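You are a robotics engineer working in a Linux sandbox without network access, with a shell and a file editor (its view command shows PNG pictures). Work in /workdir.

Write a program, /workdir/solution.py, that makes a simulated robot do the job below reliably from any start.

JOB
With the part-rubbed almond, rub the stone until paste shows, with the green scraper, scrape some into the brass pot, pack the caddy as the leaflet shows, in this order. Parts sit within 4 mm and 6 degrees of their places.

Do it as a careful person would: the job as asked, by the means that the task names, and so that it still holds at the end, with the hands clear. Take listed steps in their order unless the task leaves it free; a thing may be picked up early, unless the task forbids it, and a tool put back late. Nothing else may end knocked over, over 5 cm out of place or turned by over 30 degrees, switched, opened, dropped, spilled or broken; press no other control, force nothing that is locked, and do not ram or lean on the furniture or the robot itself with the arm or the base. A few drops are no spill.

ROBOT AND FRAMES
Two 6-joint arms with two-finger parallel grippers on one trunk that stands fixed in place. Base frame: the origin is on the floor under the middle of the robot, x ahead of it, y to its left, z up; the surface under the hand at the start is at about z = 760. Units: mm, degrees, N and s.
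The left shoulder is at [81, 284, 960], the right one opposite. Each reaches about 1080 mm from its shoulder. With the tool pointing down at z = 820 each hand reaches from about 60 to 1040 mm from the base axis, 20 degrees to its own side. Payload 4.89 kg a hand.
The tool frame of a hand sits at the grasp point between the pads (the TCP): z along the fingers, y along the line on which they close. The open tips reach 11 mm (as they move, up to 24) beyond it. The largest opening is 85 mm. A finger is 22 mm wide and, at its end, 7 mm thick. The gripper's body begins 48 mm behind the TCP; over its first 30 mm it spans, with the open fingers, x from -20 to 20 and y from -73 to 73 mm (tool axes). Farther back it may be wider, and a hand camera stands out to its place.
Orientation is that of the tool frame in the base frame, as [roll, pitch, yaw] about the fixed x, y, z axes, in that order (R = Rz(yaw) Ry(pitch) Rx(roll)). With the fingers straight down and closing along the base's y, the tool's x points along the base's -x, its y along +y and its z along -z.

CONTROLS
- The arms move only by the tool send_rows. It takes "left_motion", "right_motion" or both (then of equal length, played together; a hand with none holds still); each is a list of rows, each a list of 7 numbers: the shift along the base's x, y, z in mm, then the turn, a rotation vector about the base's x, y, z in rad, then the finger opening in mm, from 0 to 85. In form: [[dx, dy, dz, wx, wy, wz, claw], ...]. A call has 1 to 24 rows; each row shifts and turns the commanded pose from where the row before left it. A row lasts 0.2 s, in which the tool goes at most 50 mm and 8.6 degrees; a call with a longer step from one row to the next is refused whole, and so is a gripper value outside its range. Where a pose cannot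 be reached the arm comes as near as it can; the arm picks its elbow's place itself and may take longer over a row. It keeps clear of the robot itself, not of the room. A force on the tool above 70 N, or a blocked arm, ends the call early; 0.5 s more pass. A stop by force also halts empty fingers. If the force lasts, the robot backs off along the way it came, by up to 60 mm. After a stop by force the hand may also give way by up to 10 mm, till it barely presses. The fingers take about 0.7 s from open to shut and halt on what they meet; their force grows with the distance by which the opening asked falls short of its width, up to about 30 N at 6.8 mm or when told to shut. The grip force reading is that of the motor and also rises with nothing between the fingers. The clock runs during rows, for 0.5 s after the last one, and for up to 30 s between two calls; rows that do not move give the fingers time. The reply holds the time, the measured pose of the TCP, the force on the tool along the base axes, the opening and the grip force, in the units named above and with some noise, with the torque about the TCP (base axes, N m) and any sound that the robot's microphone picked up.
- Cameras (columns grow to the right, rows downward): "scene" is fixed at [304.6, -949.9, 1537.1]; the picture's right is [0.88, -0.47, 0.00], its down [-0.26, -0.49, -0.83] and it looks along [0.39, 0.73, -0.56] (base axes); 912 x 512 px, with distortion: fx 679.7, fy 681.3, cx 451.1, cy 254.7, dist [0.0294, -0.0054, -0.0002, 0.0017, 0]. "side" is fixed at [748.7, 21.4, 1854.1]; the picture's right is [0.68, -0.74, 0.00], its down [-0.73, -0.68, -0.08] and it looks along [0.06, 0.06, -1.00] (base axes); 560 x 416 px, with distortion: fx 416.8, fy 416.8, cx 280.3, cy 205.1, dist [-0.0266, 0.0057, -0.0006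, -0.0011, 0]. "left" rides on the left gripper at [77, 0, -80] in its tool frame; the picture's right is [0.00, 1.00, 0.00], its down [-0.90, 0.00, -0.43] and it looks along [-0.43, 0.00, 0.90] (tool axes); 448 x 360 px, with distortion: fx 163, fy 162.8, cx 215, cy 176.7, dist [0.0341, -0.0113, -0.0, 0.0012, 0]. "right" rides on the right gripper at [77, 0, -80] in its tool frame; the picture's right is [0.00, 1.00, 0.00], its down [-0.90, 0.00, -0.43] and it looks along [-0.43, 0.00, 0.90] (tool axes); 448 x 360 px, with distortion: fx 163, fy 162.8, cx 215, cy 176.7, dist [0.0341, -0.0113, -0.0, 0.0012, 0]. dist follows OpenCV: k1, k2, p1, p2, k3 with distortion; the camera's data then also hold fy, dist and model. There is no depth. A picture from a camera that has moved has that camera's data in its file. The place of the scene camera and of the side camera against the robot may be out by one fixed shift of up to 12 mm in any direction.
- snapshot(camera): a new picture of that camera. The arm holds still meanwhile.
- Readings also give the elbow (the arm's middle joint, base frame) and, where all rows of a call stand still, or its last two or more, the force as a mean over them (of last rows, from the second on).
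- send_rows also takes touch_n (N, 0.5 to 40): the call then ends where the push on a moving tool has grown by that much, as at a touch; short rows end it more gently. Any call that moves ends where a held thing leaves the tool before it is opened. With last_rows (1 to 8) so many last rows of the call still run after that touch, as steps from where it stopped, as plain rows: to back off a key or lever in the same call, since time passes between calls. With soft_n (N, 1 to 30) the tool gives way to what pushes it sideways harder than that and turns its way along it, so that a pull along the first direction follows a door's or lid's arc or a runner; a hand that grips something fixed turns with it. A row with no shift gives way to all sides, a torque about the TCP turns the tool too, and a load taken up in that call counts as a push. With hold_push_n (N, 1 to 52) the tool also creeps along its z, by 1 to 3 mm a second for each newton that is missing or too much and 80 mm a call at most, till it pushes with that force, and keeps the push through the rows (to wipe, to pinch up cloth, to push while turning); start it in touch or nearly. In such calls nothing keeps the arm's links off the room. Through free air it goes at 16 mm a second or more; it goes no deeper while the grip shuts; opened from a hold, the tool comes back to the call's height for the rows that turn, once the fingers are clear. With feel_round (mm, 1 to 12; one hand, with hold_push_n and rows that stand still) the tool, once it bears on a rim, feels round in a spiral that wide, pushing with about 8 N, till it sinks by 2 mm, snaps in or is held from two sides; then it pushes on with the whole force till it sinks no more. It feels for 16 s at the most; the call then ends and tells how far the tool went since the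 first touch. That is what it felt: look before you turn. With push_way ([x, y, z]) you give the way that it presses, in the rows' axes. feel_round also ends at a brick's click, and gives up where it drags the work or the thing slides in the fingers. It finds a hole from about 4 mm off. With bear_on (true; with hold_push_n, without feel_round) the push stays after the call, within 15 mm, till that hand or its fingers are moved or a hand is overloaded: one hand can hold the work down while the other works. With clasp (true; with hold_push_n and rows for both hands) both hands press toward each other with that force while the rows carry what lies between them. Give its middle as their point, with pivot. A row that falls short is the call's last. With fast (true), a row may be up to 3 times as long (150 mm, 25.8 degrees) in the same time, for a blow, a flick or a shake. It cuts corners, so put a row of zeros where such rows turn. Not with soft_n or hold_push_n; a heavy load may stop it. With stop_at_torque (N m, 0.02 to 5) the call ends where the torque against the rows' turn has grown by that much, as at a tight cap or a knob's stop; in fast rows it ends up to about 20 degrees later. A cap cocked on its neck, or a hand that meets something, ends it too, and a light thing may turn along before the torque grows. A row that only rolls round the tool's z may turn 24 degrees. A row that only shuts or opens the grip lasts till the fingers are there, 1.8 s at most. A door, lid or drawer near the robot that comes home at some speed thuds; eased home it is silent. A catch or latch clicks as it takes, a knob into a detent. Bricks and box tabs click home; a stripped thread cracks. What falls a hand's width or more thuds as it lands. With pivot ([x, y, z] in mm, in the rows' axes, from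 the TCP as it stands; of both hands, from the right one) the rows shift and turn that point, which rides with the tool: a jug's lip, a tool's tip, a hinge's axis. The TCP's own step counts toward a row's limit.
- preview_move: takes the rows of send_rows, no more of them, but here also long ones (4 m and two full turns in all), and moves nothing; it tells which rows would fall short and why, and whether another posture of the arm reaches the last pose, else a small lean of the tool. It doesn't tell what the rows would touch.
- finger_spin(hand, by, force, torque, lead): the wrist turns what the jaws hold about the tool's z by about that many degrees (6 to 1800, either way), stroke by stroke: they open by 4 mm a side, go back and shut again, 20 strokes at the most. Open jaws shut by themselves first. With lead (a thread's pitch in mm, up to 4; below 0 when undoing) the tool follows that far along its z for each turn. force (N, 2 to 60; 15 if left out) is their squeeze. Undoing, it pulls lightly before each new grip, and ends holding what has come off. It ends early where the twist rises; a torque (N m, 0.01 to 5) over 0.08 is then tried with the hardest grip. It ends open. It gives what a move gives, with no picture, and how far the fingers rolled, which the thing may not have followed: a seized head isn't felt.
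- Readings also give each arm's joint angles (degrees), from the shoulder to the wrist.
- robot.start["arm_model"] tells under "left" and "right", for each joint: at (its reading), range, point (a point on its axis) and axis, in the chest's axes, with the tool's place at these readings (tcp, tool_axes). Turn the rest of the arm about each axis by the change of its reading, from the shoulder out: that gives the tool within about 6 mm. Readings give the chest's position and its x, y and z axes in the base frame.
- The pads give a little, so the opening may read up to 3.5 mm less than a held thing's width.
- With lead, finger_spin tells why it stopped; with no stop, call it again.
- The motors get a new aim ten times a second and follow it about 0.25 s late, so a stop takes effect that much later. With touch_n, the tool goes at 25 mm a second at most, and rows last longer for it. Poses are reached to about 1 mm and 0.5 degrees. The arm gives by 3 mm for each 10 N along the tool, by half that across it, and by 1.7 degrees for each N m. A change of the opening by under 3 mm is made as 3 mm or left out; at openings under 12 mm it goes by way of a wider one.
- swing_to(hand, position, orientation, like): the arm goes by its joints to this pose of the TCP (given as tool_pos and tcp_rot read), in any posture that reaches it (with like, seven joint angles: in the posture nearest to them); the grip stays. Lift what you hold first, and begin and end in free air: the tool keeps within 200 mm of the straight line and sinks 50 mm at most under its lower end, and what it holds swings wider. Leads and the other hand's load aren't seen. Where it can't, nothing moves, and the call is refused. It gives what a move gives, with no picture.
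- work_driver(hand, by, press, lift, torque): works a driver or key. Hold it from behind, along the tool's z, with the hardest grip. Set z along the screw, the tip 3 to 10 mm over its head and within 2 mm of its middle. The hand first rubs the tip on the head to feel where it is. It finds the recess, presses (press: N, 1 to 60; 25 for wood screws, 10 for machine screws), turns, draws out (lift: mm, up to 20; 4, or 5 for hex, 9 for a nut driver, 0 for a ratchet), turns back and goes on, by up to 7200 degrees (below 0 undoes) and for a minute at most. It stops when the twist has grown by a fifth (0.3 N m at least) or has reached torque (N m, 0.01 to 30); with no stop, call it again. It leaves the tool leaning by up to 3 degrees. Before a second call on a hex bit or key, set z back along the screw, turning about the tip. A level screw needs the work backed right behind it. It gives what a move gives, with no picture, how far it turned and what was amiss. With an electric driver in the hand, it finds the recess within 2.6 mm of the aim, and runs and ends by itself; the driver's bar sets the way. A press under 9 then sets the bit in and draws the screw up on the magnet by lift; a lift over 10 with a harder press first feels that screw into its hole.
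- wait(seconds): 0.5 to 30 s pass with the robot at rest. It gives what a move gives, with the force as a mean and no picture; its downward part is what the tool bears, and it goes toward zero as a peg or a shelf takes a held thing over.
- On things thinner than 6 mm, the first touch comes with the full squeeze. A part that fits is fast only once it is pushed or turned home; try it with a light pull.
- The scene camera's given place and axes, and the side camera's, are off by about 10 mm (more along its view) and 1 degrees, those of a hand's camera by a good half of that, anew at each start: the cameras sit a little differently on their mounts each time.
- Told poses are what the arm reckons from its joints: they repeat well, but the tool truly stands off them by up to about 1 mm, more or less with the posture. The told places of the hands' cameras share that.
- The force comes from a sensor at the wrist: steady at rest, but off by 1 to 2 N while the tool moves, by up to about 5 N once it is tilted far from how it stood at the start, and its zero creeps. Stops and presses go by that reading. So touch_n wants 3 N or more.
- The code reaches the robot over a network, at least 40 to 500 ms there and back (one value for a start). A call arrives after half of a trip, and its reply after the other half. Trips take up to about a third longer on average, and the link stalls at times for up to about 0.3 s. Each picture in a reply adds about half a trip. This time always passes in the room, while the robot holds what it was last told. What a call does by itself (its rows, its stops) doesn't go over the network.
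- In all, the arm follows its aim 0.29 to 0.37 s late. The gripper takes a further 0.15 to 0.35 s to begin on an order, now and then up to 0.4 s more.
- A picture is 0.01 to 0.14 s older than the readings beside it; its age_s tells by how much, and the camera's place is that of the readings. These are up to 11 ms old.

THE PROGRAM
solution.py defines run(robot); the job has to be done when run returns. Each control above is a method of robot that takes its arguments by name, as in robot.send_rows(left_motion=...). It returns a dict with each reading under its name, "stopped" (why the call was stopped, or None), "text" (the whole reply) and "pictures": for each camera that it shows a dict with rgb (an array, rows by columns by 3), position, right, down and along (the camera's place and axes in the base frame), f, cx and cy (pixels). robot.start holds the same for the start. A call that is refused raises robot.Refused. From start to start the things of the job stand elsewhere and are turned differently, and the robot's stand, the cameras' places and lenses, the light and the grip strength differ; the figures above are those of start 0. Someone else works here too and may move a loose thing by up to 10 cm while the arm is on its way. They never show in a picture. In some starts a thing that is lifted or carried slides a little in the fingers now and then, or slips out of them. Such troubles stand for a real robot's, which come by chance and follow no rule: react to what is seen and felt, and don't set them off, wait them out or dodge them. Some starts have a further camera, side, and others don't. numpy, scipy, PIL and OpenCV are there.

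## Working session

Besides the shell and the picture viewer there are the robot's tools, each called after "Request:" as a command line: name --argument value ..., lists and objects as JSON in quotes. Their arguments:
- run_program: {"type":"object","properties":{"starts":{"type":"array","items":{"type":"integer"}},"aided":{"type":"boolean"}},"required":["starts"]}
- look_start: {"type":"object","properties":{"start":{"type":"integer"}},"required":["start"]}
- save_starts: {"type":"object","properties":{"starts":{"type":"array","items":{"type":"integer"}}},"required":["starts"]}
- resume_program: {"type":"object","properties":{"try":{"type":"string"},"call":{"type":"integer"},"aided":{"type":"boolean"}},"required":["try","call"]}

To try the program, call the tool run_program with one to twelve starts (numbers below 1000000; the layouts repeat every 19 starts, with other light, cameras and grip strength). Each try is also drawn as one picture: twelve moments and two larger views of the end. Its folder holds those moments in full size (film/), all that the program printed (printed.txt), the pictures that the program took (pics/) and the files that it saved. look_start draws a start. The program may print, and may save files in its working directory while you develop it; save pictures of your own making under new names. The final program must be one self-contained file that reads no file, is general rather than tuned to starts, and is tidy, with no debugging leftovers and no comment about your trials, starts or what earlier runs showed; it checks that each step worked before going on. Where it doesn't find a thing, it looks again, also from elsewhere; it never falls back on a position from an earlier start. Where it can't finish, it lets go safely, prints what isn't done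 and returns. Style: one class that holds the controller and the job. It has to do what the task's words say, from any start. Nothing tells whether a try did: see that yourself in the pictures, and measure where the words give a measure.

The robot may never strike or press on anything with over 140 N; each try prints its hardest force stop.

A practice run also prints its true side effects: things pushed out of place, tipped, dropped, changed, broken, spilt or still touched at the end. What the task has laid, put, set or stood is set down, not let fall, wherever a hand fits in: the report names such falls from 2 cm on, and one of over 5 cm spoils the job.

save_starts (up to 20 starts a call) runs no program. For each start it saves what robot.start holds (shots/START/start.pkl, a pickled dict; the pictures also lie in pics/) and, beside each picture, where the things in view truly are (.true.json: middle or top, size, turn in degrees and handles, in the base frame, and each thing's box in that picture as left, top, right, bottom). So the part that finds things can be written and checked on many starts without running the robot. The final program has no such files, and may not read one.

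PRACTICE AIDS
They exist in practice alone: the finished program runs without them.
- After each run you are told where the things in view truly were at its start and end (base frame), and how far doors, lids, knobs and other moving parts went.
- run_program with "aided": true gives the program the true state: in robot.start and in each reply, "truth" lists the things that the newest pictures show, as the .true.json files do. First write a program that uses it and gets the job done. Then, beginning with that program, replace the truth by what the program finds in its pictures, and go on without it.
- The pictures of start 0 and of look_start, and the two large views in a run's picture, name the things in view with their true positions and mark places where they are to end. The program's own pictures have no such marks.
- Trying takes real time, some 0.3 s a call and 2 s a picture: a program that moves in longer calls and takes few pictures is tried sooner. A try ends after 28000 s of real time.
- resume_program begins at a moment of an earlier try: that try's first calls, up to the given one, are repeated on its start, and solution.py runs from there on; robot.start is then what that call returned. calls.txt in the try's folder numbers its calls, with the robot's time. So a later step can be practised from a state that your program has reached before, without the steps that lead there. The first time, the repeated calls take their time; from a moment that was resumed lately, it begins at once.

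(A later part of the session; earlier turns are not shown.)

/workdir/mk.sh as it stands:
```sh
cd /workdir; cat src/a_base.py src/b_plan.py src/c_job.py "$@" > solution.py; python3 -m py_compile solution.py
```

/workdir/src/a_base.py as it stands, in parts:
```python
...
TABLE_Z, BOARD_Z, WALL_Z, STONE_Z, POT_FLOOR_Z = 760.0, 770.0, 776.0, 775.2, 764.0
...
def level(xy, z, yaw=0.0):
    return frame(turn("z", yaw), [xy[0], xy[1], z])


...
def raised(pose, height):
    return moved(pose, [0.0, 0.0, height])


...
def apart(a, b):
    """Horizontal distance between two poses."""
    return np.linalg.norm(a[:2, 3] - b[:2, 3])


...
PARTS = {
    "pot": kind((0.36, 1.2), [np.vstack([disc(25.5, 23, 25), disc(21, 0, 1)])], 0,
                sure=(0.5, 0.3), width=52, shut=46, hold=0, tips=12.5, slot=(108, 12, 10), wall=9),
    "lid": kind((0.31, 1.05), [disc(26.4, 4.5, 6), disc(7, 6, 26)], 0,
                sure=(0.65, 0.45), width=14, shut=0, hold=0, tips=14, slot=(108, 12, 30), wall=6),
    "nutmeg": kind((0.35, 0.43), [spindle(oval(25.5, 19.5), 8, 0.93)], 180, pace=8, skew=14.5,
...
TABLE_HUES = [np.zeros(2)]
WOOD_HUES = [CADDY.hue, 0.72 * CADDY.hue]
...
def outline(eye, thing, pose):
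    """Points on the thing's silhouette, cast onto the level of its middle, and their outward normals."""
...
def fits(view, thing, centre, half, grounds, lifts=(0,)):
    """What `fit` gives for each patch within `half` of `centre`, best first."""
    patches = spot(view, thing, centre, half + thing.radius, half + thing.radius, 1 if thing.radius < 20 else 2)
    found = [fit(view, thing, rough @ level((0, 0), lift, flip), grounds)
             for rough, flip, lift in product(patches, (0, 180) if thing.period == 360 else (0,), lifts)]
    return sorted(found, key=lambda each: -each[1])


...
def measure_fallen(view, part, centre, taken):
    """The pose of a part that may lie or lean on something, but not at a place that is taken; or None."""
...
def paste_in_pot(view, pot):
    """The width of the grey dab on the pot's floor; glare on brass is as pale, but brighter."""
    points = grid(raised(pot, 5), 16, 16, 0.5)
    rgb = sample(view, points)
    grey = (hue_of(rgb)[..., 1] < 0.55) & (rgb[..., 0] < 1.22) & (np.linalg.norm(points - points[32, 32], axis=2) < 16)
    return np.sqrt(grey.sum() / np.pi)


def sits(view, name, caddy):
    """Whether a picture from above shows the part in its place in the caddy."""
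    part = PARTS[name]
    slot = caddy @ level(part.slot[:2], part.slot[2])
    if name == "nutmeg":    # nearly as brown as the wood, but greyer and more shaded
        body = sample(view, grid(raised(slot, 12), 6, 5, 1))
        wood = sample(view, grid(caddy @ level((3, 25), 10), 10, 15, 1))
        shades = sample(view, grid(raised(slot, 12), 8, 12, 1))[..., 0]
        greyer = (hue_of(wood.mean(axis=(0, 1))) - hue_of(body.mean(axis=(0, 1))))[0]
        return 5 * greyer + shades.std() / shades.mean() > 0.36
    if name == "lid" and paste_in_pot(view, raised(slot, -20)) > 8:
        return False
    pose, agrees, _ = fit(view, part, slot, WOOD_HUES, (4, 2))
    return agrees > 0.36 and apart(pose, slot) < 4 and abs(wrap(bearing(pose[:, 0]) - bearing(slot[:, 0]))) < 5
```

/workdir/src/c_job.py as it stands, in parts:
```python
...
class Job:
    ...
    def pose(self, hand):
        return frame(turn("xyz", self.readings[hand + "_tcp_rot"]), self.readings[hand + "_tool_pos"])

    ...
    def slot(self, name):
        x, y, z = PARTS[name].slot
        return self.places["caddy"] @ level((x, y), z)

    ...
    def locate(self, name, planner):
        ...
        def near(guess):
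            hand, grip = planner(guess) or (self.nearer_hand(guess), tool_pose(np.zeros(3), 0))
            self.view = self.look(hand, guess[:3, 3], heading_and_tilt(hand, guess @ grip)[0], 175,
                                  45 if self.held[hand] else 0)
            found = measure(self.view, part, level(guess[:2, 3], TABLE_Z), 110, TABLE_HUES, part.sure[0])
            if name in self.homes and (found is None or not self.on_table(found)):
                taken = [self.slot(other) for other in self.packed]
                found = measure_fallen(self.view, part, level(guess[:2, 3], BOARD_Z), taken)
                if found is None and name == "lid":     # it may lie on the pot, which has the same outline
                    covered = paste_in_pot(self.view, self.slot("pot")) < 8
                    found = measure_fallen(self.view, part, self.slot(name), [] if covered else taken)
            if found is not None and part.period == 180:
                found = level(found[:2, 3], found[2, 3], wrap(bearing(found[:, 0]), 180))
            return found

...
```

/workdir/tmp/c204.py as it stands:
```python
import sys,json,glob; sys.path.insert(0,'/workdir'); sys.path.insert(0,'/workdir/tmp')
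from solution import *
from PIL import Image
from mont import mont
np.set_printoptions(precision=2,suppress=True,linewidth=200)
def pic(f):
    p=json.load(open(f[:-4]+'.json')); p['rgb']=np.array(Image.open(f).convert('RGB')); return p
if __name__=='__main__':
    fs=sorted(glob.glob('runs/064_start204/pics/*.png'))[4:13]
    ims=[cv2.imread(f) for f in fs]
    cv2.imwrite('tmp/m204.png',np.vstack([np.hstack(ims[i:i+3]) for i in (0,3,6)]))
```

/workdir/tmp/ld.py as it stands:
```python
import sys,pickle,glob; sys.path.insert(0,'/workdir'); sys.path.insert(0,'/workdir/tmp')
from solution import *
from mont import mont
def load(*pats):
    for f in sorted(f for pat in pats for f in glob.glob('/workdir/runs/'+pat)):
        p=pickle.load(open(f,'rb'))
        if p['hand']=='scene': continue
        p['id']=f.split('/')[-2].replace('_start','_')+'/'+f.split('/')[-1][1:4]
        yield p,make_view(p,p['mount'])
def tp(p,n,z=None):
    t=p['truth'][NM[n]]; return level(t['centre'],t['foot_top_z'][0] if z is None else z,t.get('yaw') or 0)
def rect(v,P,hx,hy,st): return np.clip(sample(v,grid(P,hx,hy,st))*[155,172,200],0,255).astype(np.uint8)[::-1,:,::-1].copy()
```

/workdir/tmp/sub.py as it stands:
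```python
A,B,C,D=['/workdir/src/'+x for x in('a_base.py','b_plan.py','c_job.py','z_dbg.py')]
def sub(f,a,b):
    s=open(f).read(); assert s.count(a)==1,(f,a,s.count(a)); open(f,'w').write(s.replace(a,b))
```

View /workdir/tmp/q10.png

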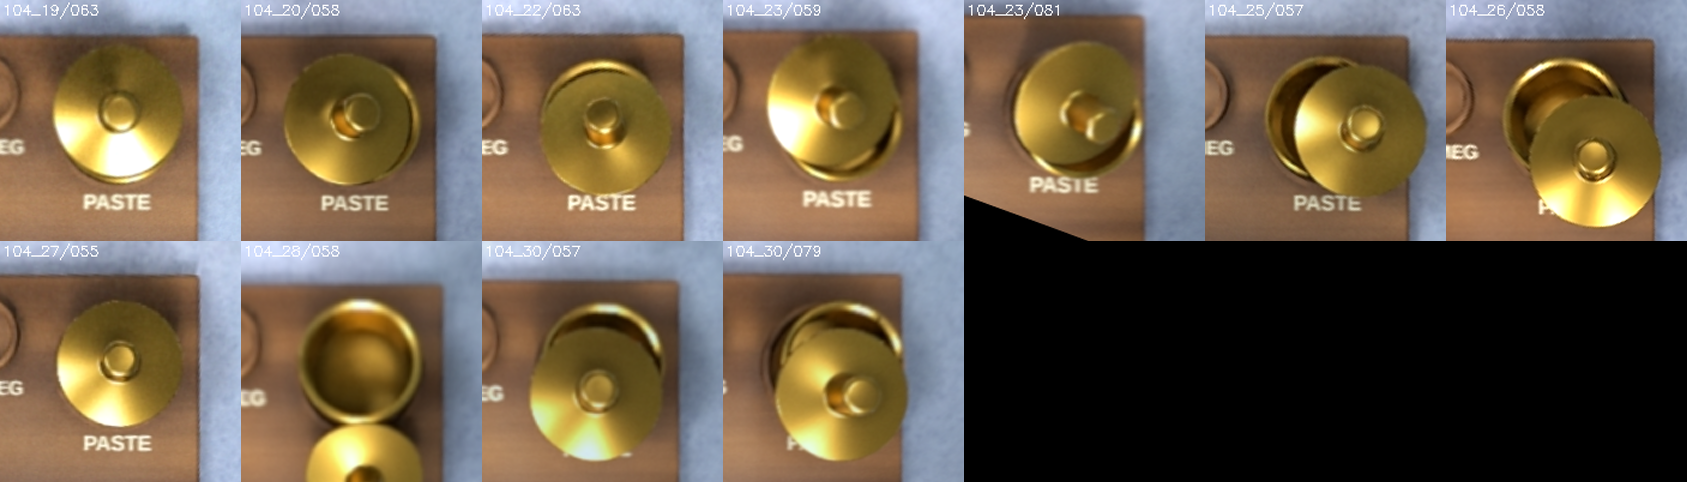

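```bash
cd /workdir/tmp; cat > e105.py <<'E'
from sub import *
sub(C,'''                if found is None and name == "lid":     # it may lie on the pot, which has the same outline
                    covered = paste_in_pot(self.view, self.slot("pot")) < 8
                    found = measure_fallen(self.view, part, self.slot(name), [] if covered else taken)
''','''                if found is None and name == "lid":
                    found = measure_on_pot(self.view, self.slot(name))
''')
sub(A,'''def sits(view, name, caddy):''','''def pot_is_open(view, lid_slot):
    return paste_in_pot(view, raised(lid_slot, -20)) > 8


def measure_on_pot(view, slot):
    """The pose of the lid where it lies on the pot, askew or not; or None. The open pot has the same outline."""
    return next((pose for pose, agrees, _ in fits(view, PARTS["lid"], slot, 30, TABLE_HUES + WOOD_HUES, (3,))
                 if agrees > 0.3 and (apart(pose, slot) > 12 or not pot_is_open(view, slot))), None)


def sits(view, name, caddy):''')
sub(A,'''if name == "lid" and paste_in_pot(view, raised(slot, -20)) > 8:''','''if name == "lid" and pot_is_open(view, slot):''')
E
python3 e105.py; cd ..; sh mk.sh; cat > tmp/q10.py <<'E'
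from ld import *
part=PARTS['lid']; seen={}
for p,v in load('104_*/v*_locate.pkl'):
    if 'pot' not in p['packed']: continue
    C=p['places']['caddy']; slot=C@level(part.slot[:2],part.slot[2]); t=p['truth']['pot lid']
    if np.linalg.norm(v.pose[:2,3]-slot[:2,3])>70 or np.linalg.norm(t['centre'][:2]-slot[:2,3])>60: continue
    k=p['id'].split('/')[0]; seen[k]=seen.get(k,0)+1
    if seen[k]>3: continue
    f=measure_on_pot(v,slot); g=measure_fallen(v,part,level(slot[:2,3],BOARD_Z),[slot])
    print(p['id'],'true',(t['centre']-slot[:3,3]).round(1),t['tilt'],None if f is None else (f[:3,3]-slot[:3,3]).round(1),'fallen',None if g is None else (g[:3,3]-slot[:3,3]).round(1))
E
python3 tmp/q10.py; grep -n -A45 "in hand lid" runs/104_start29/log.txt | head -60 | cut -c1-140
```

```text
104_19/063 true [ 1.2  0.4 17. ] 8 [2.8 0.6 3. ] fallen None
104_20/058 true [-0.   4.2 17. ] 13 [0.5 4.2 3. ] fallen None
104_22/063 true [-3.2  0.1 17. ] 14 [-4.  -0.1  3. ] fallen None
104_23/059 true [ 3.3  4.9 18. ] 20 [3.7 5.4 3. ] fallen None
104_23/081 true [ 3.3  4.9 18. ] 20 [3.5 4.  3. ] fallen None
104_23/083 true [ 3.3  4.9 18. ] 20 [4.1 5.9 3. ] fallen None
104_25/057 true [  2.2 -15.5  19. ] 0 [  2.9 -14.3   3. ] fallen None
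104_26/058 true [-22.1   0.2  19. ] 0 [-20.9   0.9   3. ] fallen None
104_27/055 true [-0.3  0.3 13. ] 0 [-1.3  0.4  3. ] fallen None
104_28/058 true [-51.3  -2.2   1. ] 27 [-45.3  -1.7   3. ] fallen [-45.6  -1.8 -14. ]
104_30/057 true [-14.    3.4  19. ] 0 [-13.6   2.3   3. ] fallen None
104_30/079 true [-14.    3.4  19. ] 0 [-13.8   0.7   3. ] fallen None
104_30/081 true [-14.    3.4  19. ] 0 [-13.7   2.5   3. ] fallen None
26:  in hand lid off [-0.8  0.2] yaw -95.8 foot -4.4 tilt 0
27-     55 [588.0, -231.0, 832.5] [0.8, -0.5, 0.4] 14.1 35.5 touch
28-  high 4.0
29:  in hand lid off [-0.9  0.2] yaw -95.8 foot -3.8 tilt 0
30-     57 [590.1, -231.1, 835.0] [0.3, -0.5, -0.4] 14.1 35.6 
31-     58 [590.6, -231.4, 835.9] [-0.3, -0.1, -0.4] 14.1 36.0 
32-     59 [591.0, -231.5, 832.7] [0.4, -0.5, 1.0] 14.1 35.8 touch
33-  high 4.2
34:  in hand lid off [-0.7  0.1] yaw -95.8 foot -4.0 tilt 0
35-     61 [586.5, -231.4, 835.5] [2.3, -0.3, 0.0] 14.1 36.6 
36-     62 [586.7, -231.3, 835.2] [1.6, -0.3, -0.7] 14.1 35.6 
37-     63 [586.0, -231.5, 832.4] [1.1, -0.4, 0.2] 14.1 35.4 touch
38-  high 3.9
39:  in hand lid off [-1.   0.5] yaw -96.3 foot -3.9 tilt 0
40-     65 [588.1, -229.4, 835.0] [0.2, -0.9, -0.2] 14.1 36.3 
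41-     66 [588.3, -229.2, 832.4] [0.6, -0.6, 1.0] 14.1 36.3 touch
42-  high 3.9
43:  in hand lid off [-1.2  0.2] yaw -95.8 foot -3.8 tilt 0
44-     68 [588.5, -233.0, 835.3] [0.1, 1.0, -0.2] 14.1 36.2 
45-     69 [588.2, -233.2, 832.2] [0.8, -0.7, 0.4] 14.1 36.4 touch
46-  high 3.7
47:  in hand lid off [-1.   0.1] yaw -96.3 foot -3.8 tilt 0
48-     71 [590.6, -229.7, 835.5] [-0.7, -1.4, -1.1] 14.1 35.9 
49-     72 [590.4, -229.7, 835.2] [0.5, -0.6, -0.7] 14.1 36.0 
50-     73 [590.4, -229.6, 832.2] [0.8, -0.6, 0.6] 14.1 36.1 touch
51-  high 3.7
52:  in hand lid off [-0.4  0.5] yaw -95.8 foot -3.7 tilt 0
53-     75 [589.6, -232.8, 835.8] [0.7, 0.2, -0.6] 14.1 36.0 
54-     76 [590.6, -233.1, 835.8] [-0.3, 0.9, -1.2] 14.1 35.7 
55-     77 [591.1, -233.3, 832.3] [0.4, -0.8, 0.8] 14.1 35.6 touch
56-  high 3.8
57:  in hand lid off [-0.9  0.4] yaw -95.8 foot -3.9 tilt 0
58-     79 [586.0, -229.9, 835.4] [2.3, -1.0, -0.7] 14.1 35.8 
59-     80 [586.6, -229.1, 835.2] [1.6, -1.4, -0.8] 14.1 36.3 
60-     81 [586.5, -229.4, 832.3] [1.1, -0.7, 0.7] 14.1 35.7 touch
61-  high 3.8
62:  in hand lid off [-0.6  0.4] yaw -96.2 foot -3.8 tilt 0
63-     83 [586.4, -232.1, 835.1] [1.4, 0.6, -0.4] 14.1 35.6 
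64-     84 [586.3, -233.9, 835.9] [1.1, 1.0, -0.4] 14.1 36.1 
65-     85 [586.3, -233.8, 832.3] [1.2, 0.6, 0.9] 14.1 36.4 touch
66-  high 3.8
67-  FAIL 86 the lid does not sink into its place
68-[86 t118] set_down ['right']
69:  in hand lid off [-0.6  0.1] yaw -97.7 foot -5.7 tilt 0
70-     88 [664.9, -344.6, 824.2] [0.5, -0.4, 0.0] 14.1 35.7 
71-     89 [665.1, -344.5, 803.6] [0.7, -0.4, 0.6] 14.1 36.1 touch
72-  high 5.1
73-[93 t132] pack ['lid']
74-  found 95 caddy off [-1.5 -0.1] yaw -0.3 foot 0.0 tilt 0 
75-[95 t136] pick ['lid']
76-  found 97 lid off [-0.4  2.2] yaw -98.0 foot 0.0 tilt 0 
77-     101 [664.9, -346.2, 798.4] [0.7, -0.4, 0.1] 28.5 0.0 
78-     102 [664.9, -346.1, 798.3] [0.5, -0.4, 0.2] 14.1 35.4 
79-   take True
80-   105 caddy off [-0.5  0.8] yaw -0.3 foot 0.0 tilt 0
81:  in hand lid off [-0.6  0.1] yaw -97.1 foot -0.1 tilt 1
82-     108 [586.6, -232.9, 846.3] [1.4, -0.4, -0.3] 14.1 35.8 
83-     109 [587.2, -232.0, 846.2] [0.8, -0.7, -0.2] 14.1 35.9 
84-     110 [586.4, -232.1, 828.2] [1.1, -0.5, 0.9] 14.1 35.5 touch
85-  high -0.1
```

```bash
cd /workdir; sh mk.sh; cp solution.py tmp/build_105.py; awk 'length>120' solution.py; grep -c "Spy\|LOG" solution.py; python3 -c "
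import solution
print([(s,s%19) for s in range(5022,5060)])"
```

```text
0
[(5022, 6), (5023, 7), (5024, 8), (5025, 9), (5026, 10), (5027, 11), (5028, 12), (5029, 13), (5030, 14), (5031, 15), (5032, 16), (5033, 17), (5034, 18), (5035, 0), (5036, 1), (5037, 2), (5038, 3), (5039, 4), (5040, 5), (5041, 6), (5042, 7), (5043, 8), (5044, 9), (5045, 10), (5046, 11), (5047, 12), (5048, 13), (5049, 14), (5050, 15), (5051, 16), (5052, 17), (5053, 18), (5054, 0), (5055, 1), (5056, 2), (5057, 3), (5058, 4), (5059, 5)]
```

Request:
run_program --starts '[5024,5025,5030,5032,5033,5034,5035,5036,5037,5038,5039,5056]'

```text
start 5024: the program ran to its end; ended at 980 s after 497 calls; force stops 0; side effects: none; picture: runs/105_start5024/film.png
truly, at the start (base frame, mm): part-rubbed almond middle [933.0, -2.0, 779.0], turned 143.0 degrees; rubbing stone middle [937.0, 12.0, 769.0], turned -95.0 degrees; green scraper middle [657.0, 200.0, 767.0], turned 0.0 degrees; brass pot middle [809.0, -135.0, 773.0], turned -100.0 degrees; teak caddy middle [676.0, -18.0, 769.0], turned -84.0 degrees; face-pack spatula middle [683.0, -356.0, 764.0], turned -155.0 degrees; sandalwood stick middle [701.0, 253.0, 768.0], turned 10.0 degrees; turmeric root middle [731.0, 310.0, 767.0], turned -33.0 degrees; nutmeg middle [716.0, 366.0, 769.0], turned 0.0 degrees; pot lid middle [685.0, -228.0, 773.0], turned -97.0 degrees; small steel bowl middle [859.0, -280.0, 775.0], turned -91.0 degrees; almond middle [820.0, 190.0, 764.0], turned -51.0 degrees
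truly, at the end (base frame, mm): part-rubbed almond middle [922.0, -24.0, 779.0], turned 146.0 degrees; rubbing stone middle [936.0, 11.0, 769.0], turned -96.0 degrees; green scraper middle [669.0, 61.0, 777.0], turned -84.0 degrees; brass pot middle [698.0, -124.0, 783.0], turned -95.0 degrees; teak caddy middle [675.0, -18.0, 769.0], turned -84.0 degrees; face-pack spatula middle [709.0, 60.0, 774.0], turned -83.0 degrees; sandalwood stick middle [627.0, 72.0, 778.0], turned -84.0 degrees; turmeric root middle [638.0, -28.0, 777.0], turned -83.0 degrees; nutmeg middle [707.0, -57.0, 779.0], turned -85.0 degrees; pot lid middle [699.0, -125.0, 803.0], turned -98.0 degrees
Trying to pack the lid: the lid does not sink into its place
Trying to pack the lid: the lid does not sink into its place
Trying to pack the lid: the lid slipped out of the fingers
Done.

start 5025: the program ran to its end; ended at 880 s after 348 calls; force stops 0; side effects: none; picture: runs/105_start5025/film.png
truly, at the start (base frame, mm): part-rubbed almond middle [919.0, -46.0, 779.0], turned 133.0 degrees; rubbing stone middle [925.0, -33.0, 769.0], turned -105.0 degrees; green scraper middle [709.0, 105.0, 767.0], turned 167.0 degrees; brass pot middle [870.0, -246.0, 773.0], turned -111.0 degrees; teak caddy middle [686.0, -113.0, 769.0], turned -89.0 degrees; face-pack spatula middle [744.0, -419.0, 764.0], turned -29.0 degrees; sandalwood stick middle [700.0, 181.0, 768.0], turned 14.0 degrees; turmeric root middle [737.0, 250.0, 767.0], turned -12.0 degrees; nutmeg middle [734.0, 316.0, 769.0], turned -8.0 degrees; pot lid middle [731.0, -322.0, 773.0], turned -83.0 degrees; almond middle [833.0, 280.0, 764.0], turned 31.0 degrees; almond middle [864.0, 198.0, 768.0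], turned 106.0 degrees; almond middle [830.0, 132.0, 764.0], turned -49.0 degrees; wide steel bowl middle [879.0, 194.0, 776.0], turned -89.0 degrees; almond middle [882.0, 210.0, 768.0], turned 81.0 degrees; small steel bowl middle [890.0, -335.0, 775.0], turned -89.0 degrees
truly, at the end (base frame, mm): part-rubbed almond middle [904.0, -66.0, 779.0], turned 137.0 degrees; rubbing stone middle [923.0, -34.0, 769.0], turned -105.0 degrees; green scraper middle [687.0, -34.0, 777.0], turned -89.0 degrees; brass pot middle [700.0, -220.0, 783.0], turned -111.0 degrees; teak caddy middle [686.0, -113.0, 769.0], turned -89.0 degrees; face-pack spatula middle [727.0, -37.0, 774.0], turned -89.0 degrees; sandalwood stick middle [648.0, -18.0, 778.0], turned -89.0 degrees; turmeric root middle [650.0, -117.0, 777.0], turned -88.0 degrees; nutmeg middle [715.0, -151.0, 779.0], turned -90.0 degrees; pot lid middle [700.0, -220.0, 803.0], turned -82.0 degrees
Done.

start 5030: the program ran to its end; ended at 952 s after 427 calls; force stops 0; side effects: none; picture: runs/105_start5030/film.png
truly, at the start (base frame, mm): part-rubbed almond middle [924.0, -33.0, 779.0], turned 116.0 degrees; rubbing stone middle [934.0, -22.0, 769.0], turned -122.0 degrees; green scraper middle [645.0, 119.0, 767.0], turned 168.0 degrees; brass pot middle [808.0, -229.0, 773.0], turned -96.0 degrees; teak caddy middle [675.0, -73.0, 769.0], turned -89.0 degrees; face-pack spatula middle [703.0, -404.0, 764.0], turned 4.0 degrees; sandalwood stick middle [652.0, 184.0, 768.0], turned 178.0 degrees; turmeric root middle [688.0, 270.0, 767.0], turned 11.0 degrees; nutmeg middle [720.0, 310.0, 769.0], turned 12.0 degrees; pot lid middle [703.0, -315.0, 773.0], turned -95.0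 degrees; small steel bowl middle [872.0, -322.0, 775.0], turned -88.0 degrees; right table drawer middle [706.0, -387.0, 645.0], slid to 0.0 (shut 0.0, open 300.0); teaspoon middle [886.0, -452.0, 767.0], turned -2.0 degrees; almond middle [810.0, 145.0, 764.0], turned -48.0 degrees; almond middle [811.0, 292.0, 764.0], turned 32.0 degrees; almond middle [843.0, 210.0, 768.0], turned 107.0 degrees
truly, at the end (base frame, mm): part-rubbed almond middle [896.0, -34.0, 779.0], turned 107.0 degrees; rubbing stone middle [932.0, -23.0, 769.0], turned -123.0 degrees; green scraper middle [676.0, 6.0, 777.0], turned -89.0 degrees; brass pot middle [688.0, -181.0, 783.0], turned -100.0 degrees; teak caddy middle [675.0, -73.0, 769.0], turned -89.0 degrees; face-pack spatula middle [714.0, 2.0, 774.0], turned -89.0 degrees; sandalwood stick middle [636.0, 23.0, 778.0], turned 91.0 degrees; turmeric root middle [637.0, -78.0, 777.0], turned -89.0 degrees; nutmeg middle [703.0, -113.0, 779.0], turned -90.0 degrees; pot lid middle [689.0, -181.0, 803.0], turned -97.0 degrees
truly, parts that move: right table drawer slides from 0 (shut) to 300 (open) mm: 0 at the start, 0 to 0 on the way, 0 at the end
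Trying to rub the stone: the almond does not lie as it was left
Done.

start 5032: the program ran to its end; ended at 917 s after 449 calls; force stops 0; side effects: none; picture: runs/105_start5032/film.png
truly, at the start (base frame, mm): part-rubbed almond middle [932.0, -37.0, 779.0], turned 136.0 degrees; rubbing stone middle [937.0, -23.0, 769.0], turned -102.0 degrees; green scraper middle [684.0, 168.0, 767.0], turned 6.0 degrees; brass pot middle [832.0, -174.0, 773.0], turned -98.0 degrees; teak caddy middle [709.0, -25.0, 769.0], turned -87.0 degrees; face-pack spatula middle [728.0, -348.0, 764.0], turned 178.0 degrees; sandalwood stick middle [717.0, 234.0, 768.0], turned 22.0 degrees; turmeric root middle [744.0, 306.0, 767.0], turned 9.0 degrees; nutmeg middle [682.0, 335.0, 769.0], turned 18.0 degrees; pot lid middle [733.0, -227.0, 773.0], turned -93.0 degrees; almond middle [822.0, 331.0, 764.0], turned 30.0 degrees; almond middle [852.0, 248.0, 768.0], turned 105.0 degrees; hand mirror middle [861.0, 569.0, 766.0], turned -82.0 degrees; almond middle [870.0, 261.0, 768.0], turned 80.0 degrees; wide steel bowl middle [867.0, 245.0, 776.0], turned -90.0 degrees; almond middle [868.0, 231.0, 768.0], turned -70.0 degrees
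truly, at the end (base frame, mm): part-rubbed almond middle [917.0, -52.0, 779.0], turned 140.0 degrees; rubbing stone middle [937.0, -23.0, 769.0], turned -102.0 degrees; green scraper middle [707.0, 54.0, 777.0], turned -87.0 degrees; brass pot middle [725.0, -133.0, 783.0], turned -98.0 degrees; teak caddy middle [709.0, -25.0, 769.0], turned -87.0 degrees; face-pack spatula middle [747.0, 51.0, 774.0], turned -87.0 degrees; sandalwood stick middle [667.0, 69.0, 778.0], turned -87.0 degrees; turmeric root middle [672.0, -31.0, 777.0], turned -87.0 degrees; nutmeg middle [739.0, -64.0, 779.0], turned -88.0 degrees; pot lid middle [726.0, -132.0, 803.0], turned -93.0 degrees
truly, parts that move: right table drawer slides from 0 (shut) to 300 (open) mm: 0 at the start, 0 to 0 on the way, 0 at the end; left table drawer slides from 0 (shut) to 300 (open) mm: 0 at the start, 0 to 0 on the way, 0 at the end
Done.

start 5033: the program ran to its end; ended at 762 s after 332 calls; force stops 0; side effects: none; picture: runs/105_start5033/film.png
truly, at the start (base frame, mm): part-rubbed almond middle [789.0, -202.0, 779.0], turned 149.0 degrees; rubbing stone middle [791.0, -188.0, 769.0], turned -89.0 degrees; green scraper middle [529.0, -42.0, 767.0], turned 14.0 degrees; brass pot middle [690.0, -403.0, 773.0], turned -92.0 degrees; teak caddy middle [582.0, -246.0, 769.0], turned -97.0 degrees; face-pack spatula middle [504.0, -569.0, 764.0], turned -110.0 degrees; sandalwood stick middle [592.0, 52.0, 768.0], turned 8.0 degrees; turmeric root middle [601.0, 101.0, 767.0], turned -5.0 degrees; nutmeg middle [579.0, 169.0, 769.0], turned -4.0 degrees; pot lid middle [584.0, -474.0, 773.0], turned -89.0 degrees; small steel bowl middle [720.0, -497.0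, 775.0], turned -94.0 degrees; almond middle [713.0, 121.0, 764.0], turned 26.0 degrees; almond middle [737.0, 36.0, 768.0], turned 101.0 degrees; almond middle [699.0, -26.0, 764.0], turned -54.0 degrees; wide steel bowl middle [753.0, 32.0, 776.0], turned -94.0 degrees; almond middle [757.0, 47.0, 768.0], turned 76.0 degrees
truly, at the end (base frame, mm): part-rubbed almond middle [780.0, -221.0, 779.0], turned 153.0 degrees; rubbing stone middle [793.0, -189.0, 769.0], turned -89.0 degrees; green scraper middle [594.0, -168.0, 777.0], turned -98.0 degrees; brass pot middle [580.0, -355.0, 783.0], turned -92.0 degrees; teak caddy middle [582.0, -246.0, 769.0], turned -97.0 degrees; face-pack spatula middle [632.0, -178.0, 774.0], turned -98.0 degrees; sandalwood stick middle [559.0, -146.0, 778.0], turned -98.0 degrees; turmeric root middle [545.0, -245.0, 777.0], turned -97.0 degrees; nutmeg middle [606.0, -290.0, 779.0], turned -98.0 degrees; pot lid middle [580.0, -355.0, 803.0], turned -89.0 degrees; small steel bowl middle [720.0, -497.0, 775.0], turned -94.0 degrees; teaspoon middle [722.0, -628.0, 767.0], turned -8.0 degrees; lid middle [761.0, -715.0, 800.0], turned -94.0 degrees; little glass jar middle [761.0, -715.0, 781.0], turned -94.0 degrees; sponge middle [711.0, -872.0, 776.0]
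Done.

start 5034: the program ran to its end; ended at 941 s after 369 calls; force stops 0; side effects: none; picture: runs/105_start5034/film.png
truly, at the start (base frame, mm): part-rubbed almond middle [904.0, -157.0, 779.0], turned 144.0 degrees; rubbing stone middle [908.0, -142.0, 769.0], turned -94.0 degrees; green scraper middle [713.0, 49.0, 767.0], turned 1.0 degrees; brass pot middle [876.0, -283.0, 773.0], turned -103.0 degrees; teak caddy middle [720.0, -130.0, 769.0], turned -87.0 degrees; face-pack spatula middle [720.0, -485.0, 764.0], turned -96.0 degrees; sandalwood stick middle [734.0, 108.0, 768.0], turned 149.0 degrees; turmeric root middle [728.0, 168.0, 767.0], turned -7.0 degrees; nutmeg middle [735.0, 241.0, 769.0], turned -13.0 degrees; pot lid middle [724.0, -365.0, 773.0], turned -100.0 degrees; almond middle [826.0, 212.0, 764.0], turned 31.0 degrees; small steel bowl middle [881.0, -403.0, 775.0], turned -89.0 degrees; almond middle [823.0, 65.0, 764.0], turned -49.0 degrees; almond middle [857.0, 130.0, 768.0], turned 106.0 degrees; fluted steel plate middle [908.0, -136.0, 771.0], turned -94.0 degrees; wide steel bowl middle [872.0, 127.0, 776.0], turned -89.0 degrees
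truly, at the end (base frame, mm): part-rubbed almond middle [894.0, -177.0, 779.0], turned 148.0 degrees; rubbing stone middle [910.0, -143.0, 769.0], turned -94.0 degrees; green scraper middle [719.0, -50.0, 777.0], turned -87.0 degrees; brass pot middle [738.0, -237.0, 783.0], turned -103.0 degrees; teak caddy middle [720.0, -130.0, 769.0], turned -87.0 degrees; face-pack spatula middle [758.0, -53.0, 774.0], turned -87.0 degrees; sandalwood stick middle [679.0, -35.0, 778.0], turned 93.0 degrees; turmeric root middle [684.0, -137.0, 777.0], turned -87.0 degrees; nutmeg middle [751.0, -169.0, 779.0], turned -88.0 degrees; pot lid middle [737.0, -237.0, 803.0], turned -100.0 degrees; right table drawer middle [714.0, -466.0, 645.0], slid to 0.0 (shut 0.0, open 300.0)
truly, parts that move: right table drawer slides from 0 (shut) to 300 (open) mm: 0 at the start, 0 to 0 on the way, 0 at the end; left table drawer slides from 0 (shut) to 300 (open) mm: 0 at the start, 0 to 0 on the way, 0 at the end
Done.

start 5035: the program ran to its end; ended at 916 s after 405 calls; force stops 0; side effects: none; picture: runs/105_start5035/film.png
truly, at the start (base frame, mm): part-rubbed almond middle [961.0, 70.0, 779.0], turned 171.0 degrees; rubbing stone middle [958.0, 85.0, 769.0], turned -67.0 degrees; green scraper middle [708.0, 241.0, 767.0], turned 0.0 degrees; brass pot middle [893.0, -111.0, 773.0], turned -72.0 degrees; teak caddy middle [707.0, 11.0, 769.0], turned -106.0 degrees; face-pack spatula middle [695.0, -299.0, 764.0], turned 83.0 degrees; sandalwood stick middle [670.0, 304.0, 768.0], turned 15.0 degrees; turmeric root middle [709.0, 370.0, 767.0], turned 26.0 degrees; nutmeg middle [697.0, 415.0, 769.0], turned -7.0 degrees; pot lid middle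 [798.0, -243.0, 773.0], turned -61.0 degrees; almond middle [833.0, 247.0, 764.0], turned -47.0 degrees; almond middle [832.0, 394.0, 764.0], turned 33.0 degrees; almond middle [865.0, 313.0, 768.0], turned 108.0 degrees; wide steel bowl middle [881.0, 310.0, 776.0], turned -87.0 degrees; almond middle [881.0, 296.0, 768.0], turned -67.0 degrees; almond middle [883.0, 326.0, 768.0], turned 83.0 degrees
truly, at the end (base frame, mm): part-rubbed almond middle [961.0, 119.0, 779.0], turned 176.0 degrees; rubbing stone middle [957.0, 88.0, 769.0], turned -76.0 degrees; green scraper middle [730.0, 86.0, 777.0], turned -106.0 degrees; brass pot middle [689.0, -96.0, 783.0], turned -72.0 degrees; teak caddy middle [707.0, 11.0, 769.0], turned -106.0 degrees; face-pack spatula middle [766.0, 70.0, 774.0], turned -106.0 degrees; sandalwood stick middle [698.0, 112.0, 778.0], turned -106.0 degrees; turmeric root middle [671.0, 17.0, 777.0], turned -105.0 degrees; nutmeg middle [723.0, -36.0, 779.0], turned -107.0 degrees; pot lid middle [690.0, -96.0, 803.0], turned -61.0 degrees
Trying to rub the stone: the stone creeps away under the fingertips
Done.

start 5036: the program ran to its end; ended at 967 s after 445 calls; force stops 0; side effects: none; picture: runs/105_start5036/film.png
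truly, at the start (base frame, mm): part-rubbed almond middle [973.0, 1.0, 779.0], turned 157.0 degrees; rubbing stone middle [974.0, 16.0, 769.0], turned -81.0 degrees; green scraper middle [736.0, 148.0, 767.0], turned -174.0 degrees; brass pot middle [899.0, -197.0, 773.0], turned -91.0 degrees; teak caddy middle [758.0, -52.0, 769.0], turned -90.0 degrees; face-pack spatula middle [769.0, -372.0, 764.0], turned 163.0 degrees; sandalwood stick middle [716.0, 233.0, 768.0], turned -10.0 degrees; turmeric root middle [742.0, 297.0, 767.0], turned 19.0 degrees; nutmeg middle [722.0, 349.0, 769.0], turned 7.0 degrees; pot lid middle [848.0, -283.0, 773.0], turned -81.0 degrees
truly, at the end (base frame, mm): part-rubbed almond middle [987.0, 43.0, 779.0], turned 160.0 degrees; rubbing stone middle [971.0, 14.0, 769.0], turned -90.0 degrees; green scraper middle [717.0, 25.0, 777.0], turned -85.0 degrees; brass pot middle [742.0, -159.0, 783.0], turned -92.0 degrees; teak caddy middle [721.0, -52.0, 769.0], turned -85.0 degrees; face-pack spatula middle [757.0, 26.0, 774.0], turned -85.0 degrees; sandalwood stick middle [677.0, 40.0, 778.0], turned -85.0 degrees; turmeric root middle [686.0, -59.0, 777.0], turned -85.0 degrees; nutmeg middle [753.0, -90.0, 779.0], turned -86.0 degrees; pot lid middle [743.0, -159.0, 803.0], turned -81.0 degrees
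truly, parts that move: left table drawer slides from 0 (shut) to 300 (open) mm: 0 at the start, 0 to 0 on the way, 0 at the end
Trying to rub the stone: the stone creeps away under the fingertips
Done.

start 5037: the program ran to its end; ended at 1000 s after 393 calls; force stops 0; side effects: none; picture: runs/105_start5037/film.png
truly, at the start (base frame, mm): part-rubbed almond middle [874.0, -19.0, 779.0], turned -175.0 degrees; rubbing stone middle [868.0, -6.0, 769.0], turned -53.0 degrees; green scraper middle [632.0, 135.0, 767.0], turned -14.0 degrees; brass pot middle [783.0, -191.0, 773.0], turned -80.0 degrees; teak caddy middle [608.0, -102.0, 769.0], turned 71.0 degrees; face-pack spatula middle [721.0, -397.0, 764.0], turned -4.0 degrees; sandalwood stick middle [646.0, 201.0, 768.0], turned 11.0 degrees; turmeric root middle [590.0, 239.0, 767.0], turned 23.0 degrees; nutmeg middle [620.0, 295.0, 769.0], turned -27.0 degrees; pot lid middle [687.0, -313.0, 773.0], turned -86.0 degrees; almond middle [732.0, 291.0, 764.0], turned 37.0 degrees; almond middle [771.0, 212.0, 768.0], turned 112.0 degrees; wide steel bowl middle [787.0, 210.0, 776.0], turned -83.0 degrees; almond middle [788.0, 226.0, 768.0], turned 87.0 degrees; almond middle [744.0, 143.0, 764.0], turned -43.0 degrees; almond middle [789.0, 196.0, 768.0], turned -63.0 degrees
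truly, at the end (base frame, mm): part-rubbed almond middle [877.0, -38.0, 779.0], turned -173.0 degrees; rubbing stone middle [867.0, -5.0, 769.0], turned -53.0 degrees; green scraper middle [580.0, -175.0, 777.0], turned 72.0 degrees; brass pot middle [631.0, 5.0, 783.0], turned -80.0 degrees; teak caddy middle [608.0, -102.0, 769.0], turned 71.0 degrees; face-pack spatula middle [545.0, -159.0, 774.0], turned 71.0 degrees; sandalwood stick middle [612.0, -204.0, 778.0], turned 71.0 degrees; turmeric root middle [644.0, -110.0, 777.0], turned 71.0 degrees; nutmeg middle [594.0, -54.0, 779.0], turned 70.0 degrees; pot lid middle [631.0, 5.0, 803.0], turned -86.0 degrees; hand mirror middle [744.0, 532.0, 766.0], turned -75.0 degrees
Done.

start 5038: the program ran to its end; ended at 907 s after 404 calls; force stops 0; side effects: none; picture: runs/105_start5038/film.png
truly, at the start (base frame, mm): part-rubbed almond middle [887.0, -77.0, 779.0], turned 121.0 degrees; rubbing stone middle [896.0, -65.0, 769.0], turned -117.0 degrees; green scraper middle [672.0, 77.0, 767.0], turned 172.0 degrees; brass pot middle [805.0, -251.0, 773.0], turned -83.0 degrees; teak caddy middle [659.0, -120.0, 769.0], turned -106.0 degrees; face-pack spatula middle [574.0, -424.0, 764.0], turned -93.0 degrees; sandalwood stick middle [688.0, 165.0, 768.0], turned 15.0 degrees; turmeric root middle [704.0, 234.0, 767.0], turned -3.0 degrees; nutmeg middle [685.0, 288.0, 769.0], turned 12.0 degrees; pot lid middle [695.0, -333.0, 773.0], turned -84.0 degrees; almond middle [798.0, 101.0, 764.0], turned -55.0 degrees; almond middle [816.0, 247.0, 764.0], turned 25.0 degrees; almond middle [838.0, 163.0, 768.0], turned 100.0 degrees; wide steel bowl middle [853.0, 158.0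, 776.0], turned -95.0 degrees; almond middle [852.0, 144.0, 768.0], turned -75.0 degrees; almond middle [857.0, 173.0, 768.0], turned 75.0 degrees
truly, at the end (base frame, mm): part-rubbed almond middle [866.0, -88.0, 779.0], turned 131.0 degrees; rubbing stone middle [893.0, -65.0, 769.0], turned -126.0 degrees; green scraper middle [684.0, -45.0, 777.0], turned -106.0 degrees; brass pot middle [640.0, -228.0, 783.0], turned -79.0 degrees; teak caddy middle [659.0, -120.0, 769.0], turned -106.0 degrees; face-pack spatula middle [719.0, -61.0, 774.0], turned -106.0 degrees; sandalwood stick middle [651.0, -18.0, 778.0], turned -107.0 degrees; turmeric root middle [623.0, -113.0, 777.0], turned -106.0 degrees; nutmeg middle [675.0, -168.0, 779.0], turned -108.0 degrees; pot lid middle [640.0, -227.0, 803.0], turned -84.0 degrees; sponge middle [792.0, -745.0, 776.0]; lid middle [845.0, -589.0, 800.0], turned -95.0 degrees; right table drawer middle [636.0, -416.0, 645.0], slid to 0.0 (shut 0.0, open 300.0); little glass jar middle [845.0, -589.0, 781.0], turned -95.0 degrees; teaspoon middle [807.0, -501.0, 767.0], turned -9.0 degrees
truly, parts that move: right table drawer slides from 0 (shut) to 300 (open) mm: 0 at the start, 0 to 0 on the way, 0 at the end
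Trying to rub the stone: the stone creeps away under the fingertips
Trying to pack the pot: the pot slipped out of the fingers
Done.

start 5039: the program ran to its end; ended at 1232 s after 516 calls; force stops 0; side effects: none; picture: runs/105_start5039/film.png
truly, at the start (base frame, mm): part-rubbed almond middle [884.0, -7.0, 779.0], turned 166.0 degrees; rubbing stone middle [882.0, 8.0, 769.0], turned -72.0 degrees; green scraper middle [600.0, 193.0, 767.0], turned -10.0 degrees; brass pot middle [818.0, -152.0, 773.0], turned -70.0 degrees; teak caddy middle [613.0, -37.0, 769.0], turned -70.0 degrees; face-pack spatula middle [710.0, -356.0, 764.0], turned 107.0 degrees; sandalwood stick middle [592.0, 259.0, 768.0], turned 7.0 degrees; turmeric root middle [630.0, 319.0, 767.0], turned 33.0 degrees; nutmeg middle [639.0, 373.0, 769.0], turned 23.0 degrees; pot lid middle [661.0, -251.0, 773.0], turned -91.0 degrees; almond middle [745.0, 349.0, 764.0], turned 34.0 degrees; almond middle [780.0, 269.0, 768.0], turned 109.0 degrees; wide steel bowl middle [795.0, 266.0, 776.0], turned -86.0 degrees; almond middle [797.0, 282.0, 768.0], turned 84.0 degrees; almond middle [749.0, 202.0, 764.0], turned -46.0 degrees; almond middle [796.0, 252.0, 768.0], turned -66.0 degrees
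truly, at the end (base frame, mm): part-rubbed almond middle [877.0, -31.0, 779.0], turned 169.0 degrees; rubbing stone middle [879.0, 7.0, 769.0], turned -72.0 degrees; green scraper middle [589.0, 37.0, 777.0], turned -70.0 degrees; brass pot middle [660.0, -135.0, 783.0], turned -70.0 degrees; teak caddy middle [613.0, -37.0, 769.0], turned -70.0 degrees; face-pack spatula middle [627.0, 47.0, 774.0], turned -70.0 degrees; sandalwood stick middle [546.0, 39.0, 778.0], turned -70.0 degrees; turmeric root middle [579.0, -53.0, 777.0], turned -70.0 degrees; nutmeg middle [653.0, -65.0, 779.0], turned -70.0 degrees; pot lid middle [660.0, -135.0, 803.0], turned -82.0 degrees; hand mirror middle [768.0, 590.0, 766.0], turned -78.0 degrees; almond middle [745.0, 349.0, 764.0], turned 34.0 degrees
truly, parts that move: right table drawer slides from 0 (shut) to 300 (open) mm: 0 at the start, 0 to 0 on the way, 0 at the end
Trying to scrape paste into the pot: the scraper has tipped in the fingers
Trying to pack the turmeric: the turmeric slipped out of the fingers
Done.

start 5056: the program ran to its end; ended at 1065 s after 492 calls; force stops 0; side effects: none; picture: runs/105_start5056/film.png
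truly, at the start (base frame, mm): part-rubbed almond middle [874.0, -19.0, 779.0], turned -175.0 degrees; rubbing stone middle [868.0, -6.0, 769.0], turned -53.0 degrees; green scraper middle [632.0, 135.0, 767.0], turned -14.0 degrees; brass pot middle [783.0, -191.0, 773.0], turned -80.0 degrees; teak caddy middle [608.0, -102.0, 769.0], turned 71.0 degrees; face-pack spatula middle [721.0, -397.0, 764.0], turned -4.0 degrees; sandalwood stick middle [646.0, 201.0, 768.0], turned 11.0 degrees; turmeric root middle [590.0, 239.0, 767.0], turned 23.0 degrees; nutmeg middle [620.0, 295.0, 769.0], turned -27.0 degrees; pot lid middle [687.0, -313.0, 773.0], turned -86.0 degrees; small steel bowl middle [849.0, -316.0, 775.0], turned -83.0 degrees; teaspoon middle [874.0, -444.0, 767.0], turned 3.0 degrees; almond middle [744.0, 143.0, 764.0], turned -43.0 degrees; lid middle [929.0, -523.0, 800.0], turned -83.0 degrees; almond middle [732.0, 291.0, 764.0], turned 37.0 degrees; almond middle [771.0, 212.0, 768.0], turned 112.0 degrees
truly, at the end (base frame, mm): part-rubbed almond middle [877.0, -37.0, 779.0], turned -169.0 degrees; rubbing stone middle [868.0, -4.0, 769.0], turned -52.0 degrees; green scraper middle [581.0, -175.0, 777.0], turned 72.0 degrees; brass pot middle [630.0, 5.0, 783.0], turned -80.0 degrees; teak caddy middle [608.0, -102.0, 769.0], turned 71.0 degrees; face-pack spatula middle [545.0, -158.0, 774.0], turned 71.0 degrees; sandalwood stick middle [612.0, -204.0, 778.0], turned 71.0 degrees; turmeric root middle [644.0, -108.0, 777.0], turned 71.0 degrees; nutmeg middle [593.0, -55.0, 779.0], turned 70.0 degrees; pot lid middle [630.0, 5.0, 803.0], turned -86.0 degrees; hand mirror middle [744.0, 532.0, 766.0], turned -75.0 degrees
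Done.
```

```bash
cd /workdir; cmp solution.py runs/105_start5056/solution.py && echo same build; python3 - <<'E'
import re
s=open('tmp/v102.py').read()
E='''E={5024:"675 -18 769 -84 669 61 777 -84 698 -124 783 0 709 60 774 -83 627 72 778 -84 638 -28 777 -83 707 -57 779 -85 699 -125 803 0",
5025:"686 -113 769 -89 687 -34 777 -89 700 -220 783 0 727 -37 774 -89 648 -18 778 -89 650 -117 777 -88 715 -151 779 -90 700 -220 803 0",
5030:"675 -73 769 -89 676 6 777 -89 688 -181 783 0 714 2 774 -89 636 23 778 91 637 -78 777 -89 703 -113 779 -90 689 -181 803 0",
5032:"709 -25 769 -87 707 54 777 -87 725 -133 783 0 747 51 774 -87 667 69 778 -87 672 -31 777 -87 739 -64 779 -88 726 -132 803 0",
5033:"582 -246 769 -97 594 -168 777 -98 580 -355 783 0 632 -178 774 -98 559 -146 778 -98 545 -245 777 -97 606 -290 779 -98 580 -355 803 0",
5034:"720 -130 769 -87 719 -50 777 -87 738 -237 783 0 758 -53 774 -87 679 -35 778 93 684 -137 777 -87 751 -169 779 -88 737 -237 803 0",
5035:"707 11 769 -106 730 86 777 -106 689 -96 783 0 766 70 774 -106 698 112 778 -106 671 17 777 -105 723 -36 779 -107 690 -96 803 0",
5036:"721 -52 769 -85 717 25 777 -85 742 -159 783 0 757 26 774 -85 677 40 778 -85 686 -59 777 -85 753 -90 779 -86 743 -159 803 0",
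5037:"608 -102 769 71 580 -175 777 72 631 5 783 0 545 -159 774 71 612 -204 778 71 644 -110 777 71 594 -54 779 70 631 5 803 0",
5038:"659 -120 769 -106 684 -45 777 -106 640 -228 783 0 719 -61 774 -106 651 -18 778 -107 623 -113 777 -106 675 -168 779 -108 640 -227 803 0",
5039:"613 -37 769 -70 589 37 777 -70 660 -135 783 0 627 47 774 -70 546 39 778 -70 579 -53 777 -70 653 -65 779 -70 660 -135 803 0",
5056:"608 -102 769 71 581 -175 777 72 630 5 783 0 545 -158 774 71 612 -204 778 71 644 -108 777 71 593 -55 779 70 630 5 803 0"}
'''
s=re.sub(r'E=\{.*?"\}\n',E,s,flags=re.S).replace('102_','105_').replace('v102','v105')
open('tmp/v105.py','w').write(s)
E
python3 tmp/v105.py; for s in 5056 5032; do ls runs/105_start$s/pics | grep png | sed 's/.png//;s/_right/r/;s/_left/l/' | tr '\n' ' '; echo; done
```

```text
same build
5024 max mm 2.2 turmeric deg 1.0 dz 0.0 dab 22
5025 max mm 1.5 nutmeg deg 1.0 dz 0.0 dab 23
5030 max mm 1.1 turmeric deg 1.0 dz 0.0 dab 22
5032 max mm 1.8 pot deg 1.0 dz 0.0 dab 20
5033 max mm 2.0 sandalwood deg 1.0 dz 0.0 dab 20
5034 max mm 2.3 scraper deg 1.0 dz 0.0 dab 27
5035 max mm 2.1 spatula deg 1.0 dz 0.0 dab 20
5036 max mm 1.7 spatula deg 1.0 dz 0.0 dab 22
5037 max mm 1.3 pot deg 1.0 dz 0.0 dab 20
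5038 max mm 1.8 nutmeg deg 2.0 dz 0.0 dab 21
5039 max mm 1.7 sandalwood deg 0.0 dz 0.0 dab 20
5056 max mm 2.3 turmeric deg 1.0 dz 0.0 dab 21
000l 000r 000_scene 000_side 003r 007l 010l 012l 015l 019r 021r 024r 026r 030r 033r 043l 052r 082r 115r 138r 164r 192r 214r 236r 251r 259l 262r 264r 266r 270r 276r 296r 298r 306r 308r 316r 318r 325r 327r 348r 350r 357r 359r 367r 369r 376r 388l 396r 398r 400r 405r 407r 415r 417r 419r 424r 426r 434r 437l 441l 447l 449l 455l 458l 461l 470l 472l 478l 480l 484l 491l 493l 501l 504r 508r 513r 515r 522r 525r 528r 533r 535r 543r 
000l 000r 000_scene 000_side 003r 007l 010l 012l 015l 019r 021r 024r 026r 030r 034r 043r 051r 075r 101r 128r 148r 167r 180r 199r 223r 241r 261r 267r 269r 271r 274r 278r 284r 305r 307r 314r 316r 324r 326r 334r 344r 351r 353r 355r 360r 362r 370r 372r 375r 381r 383r 389r 392l 394l 396l 404l 406l 412l 414l 416l 424l 426l 434l 436l 440l 445l 447l 455l 457l 459l 465l 467l 475l 478r 482r 488r 490r 497r 
```

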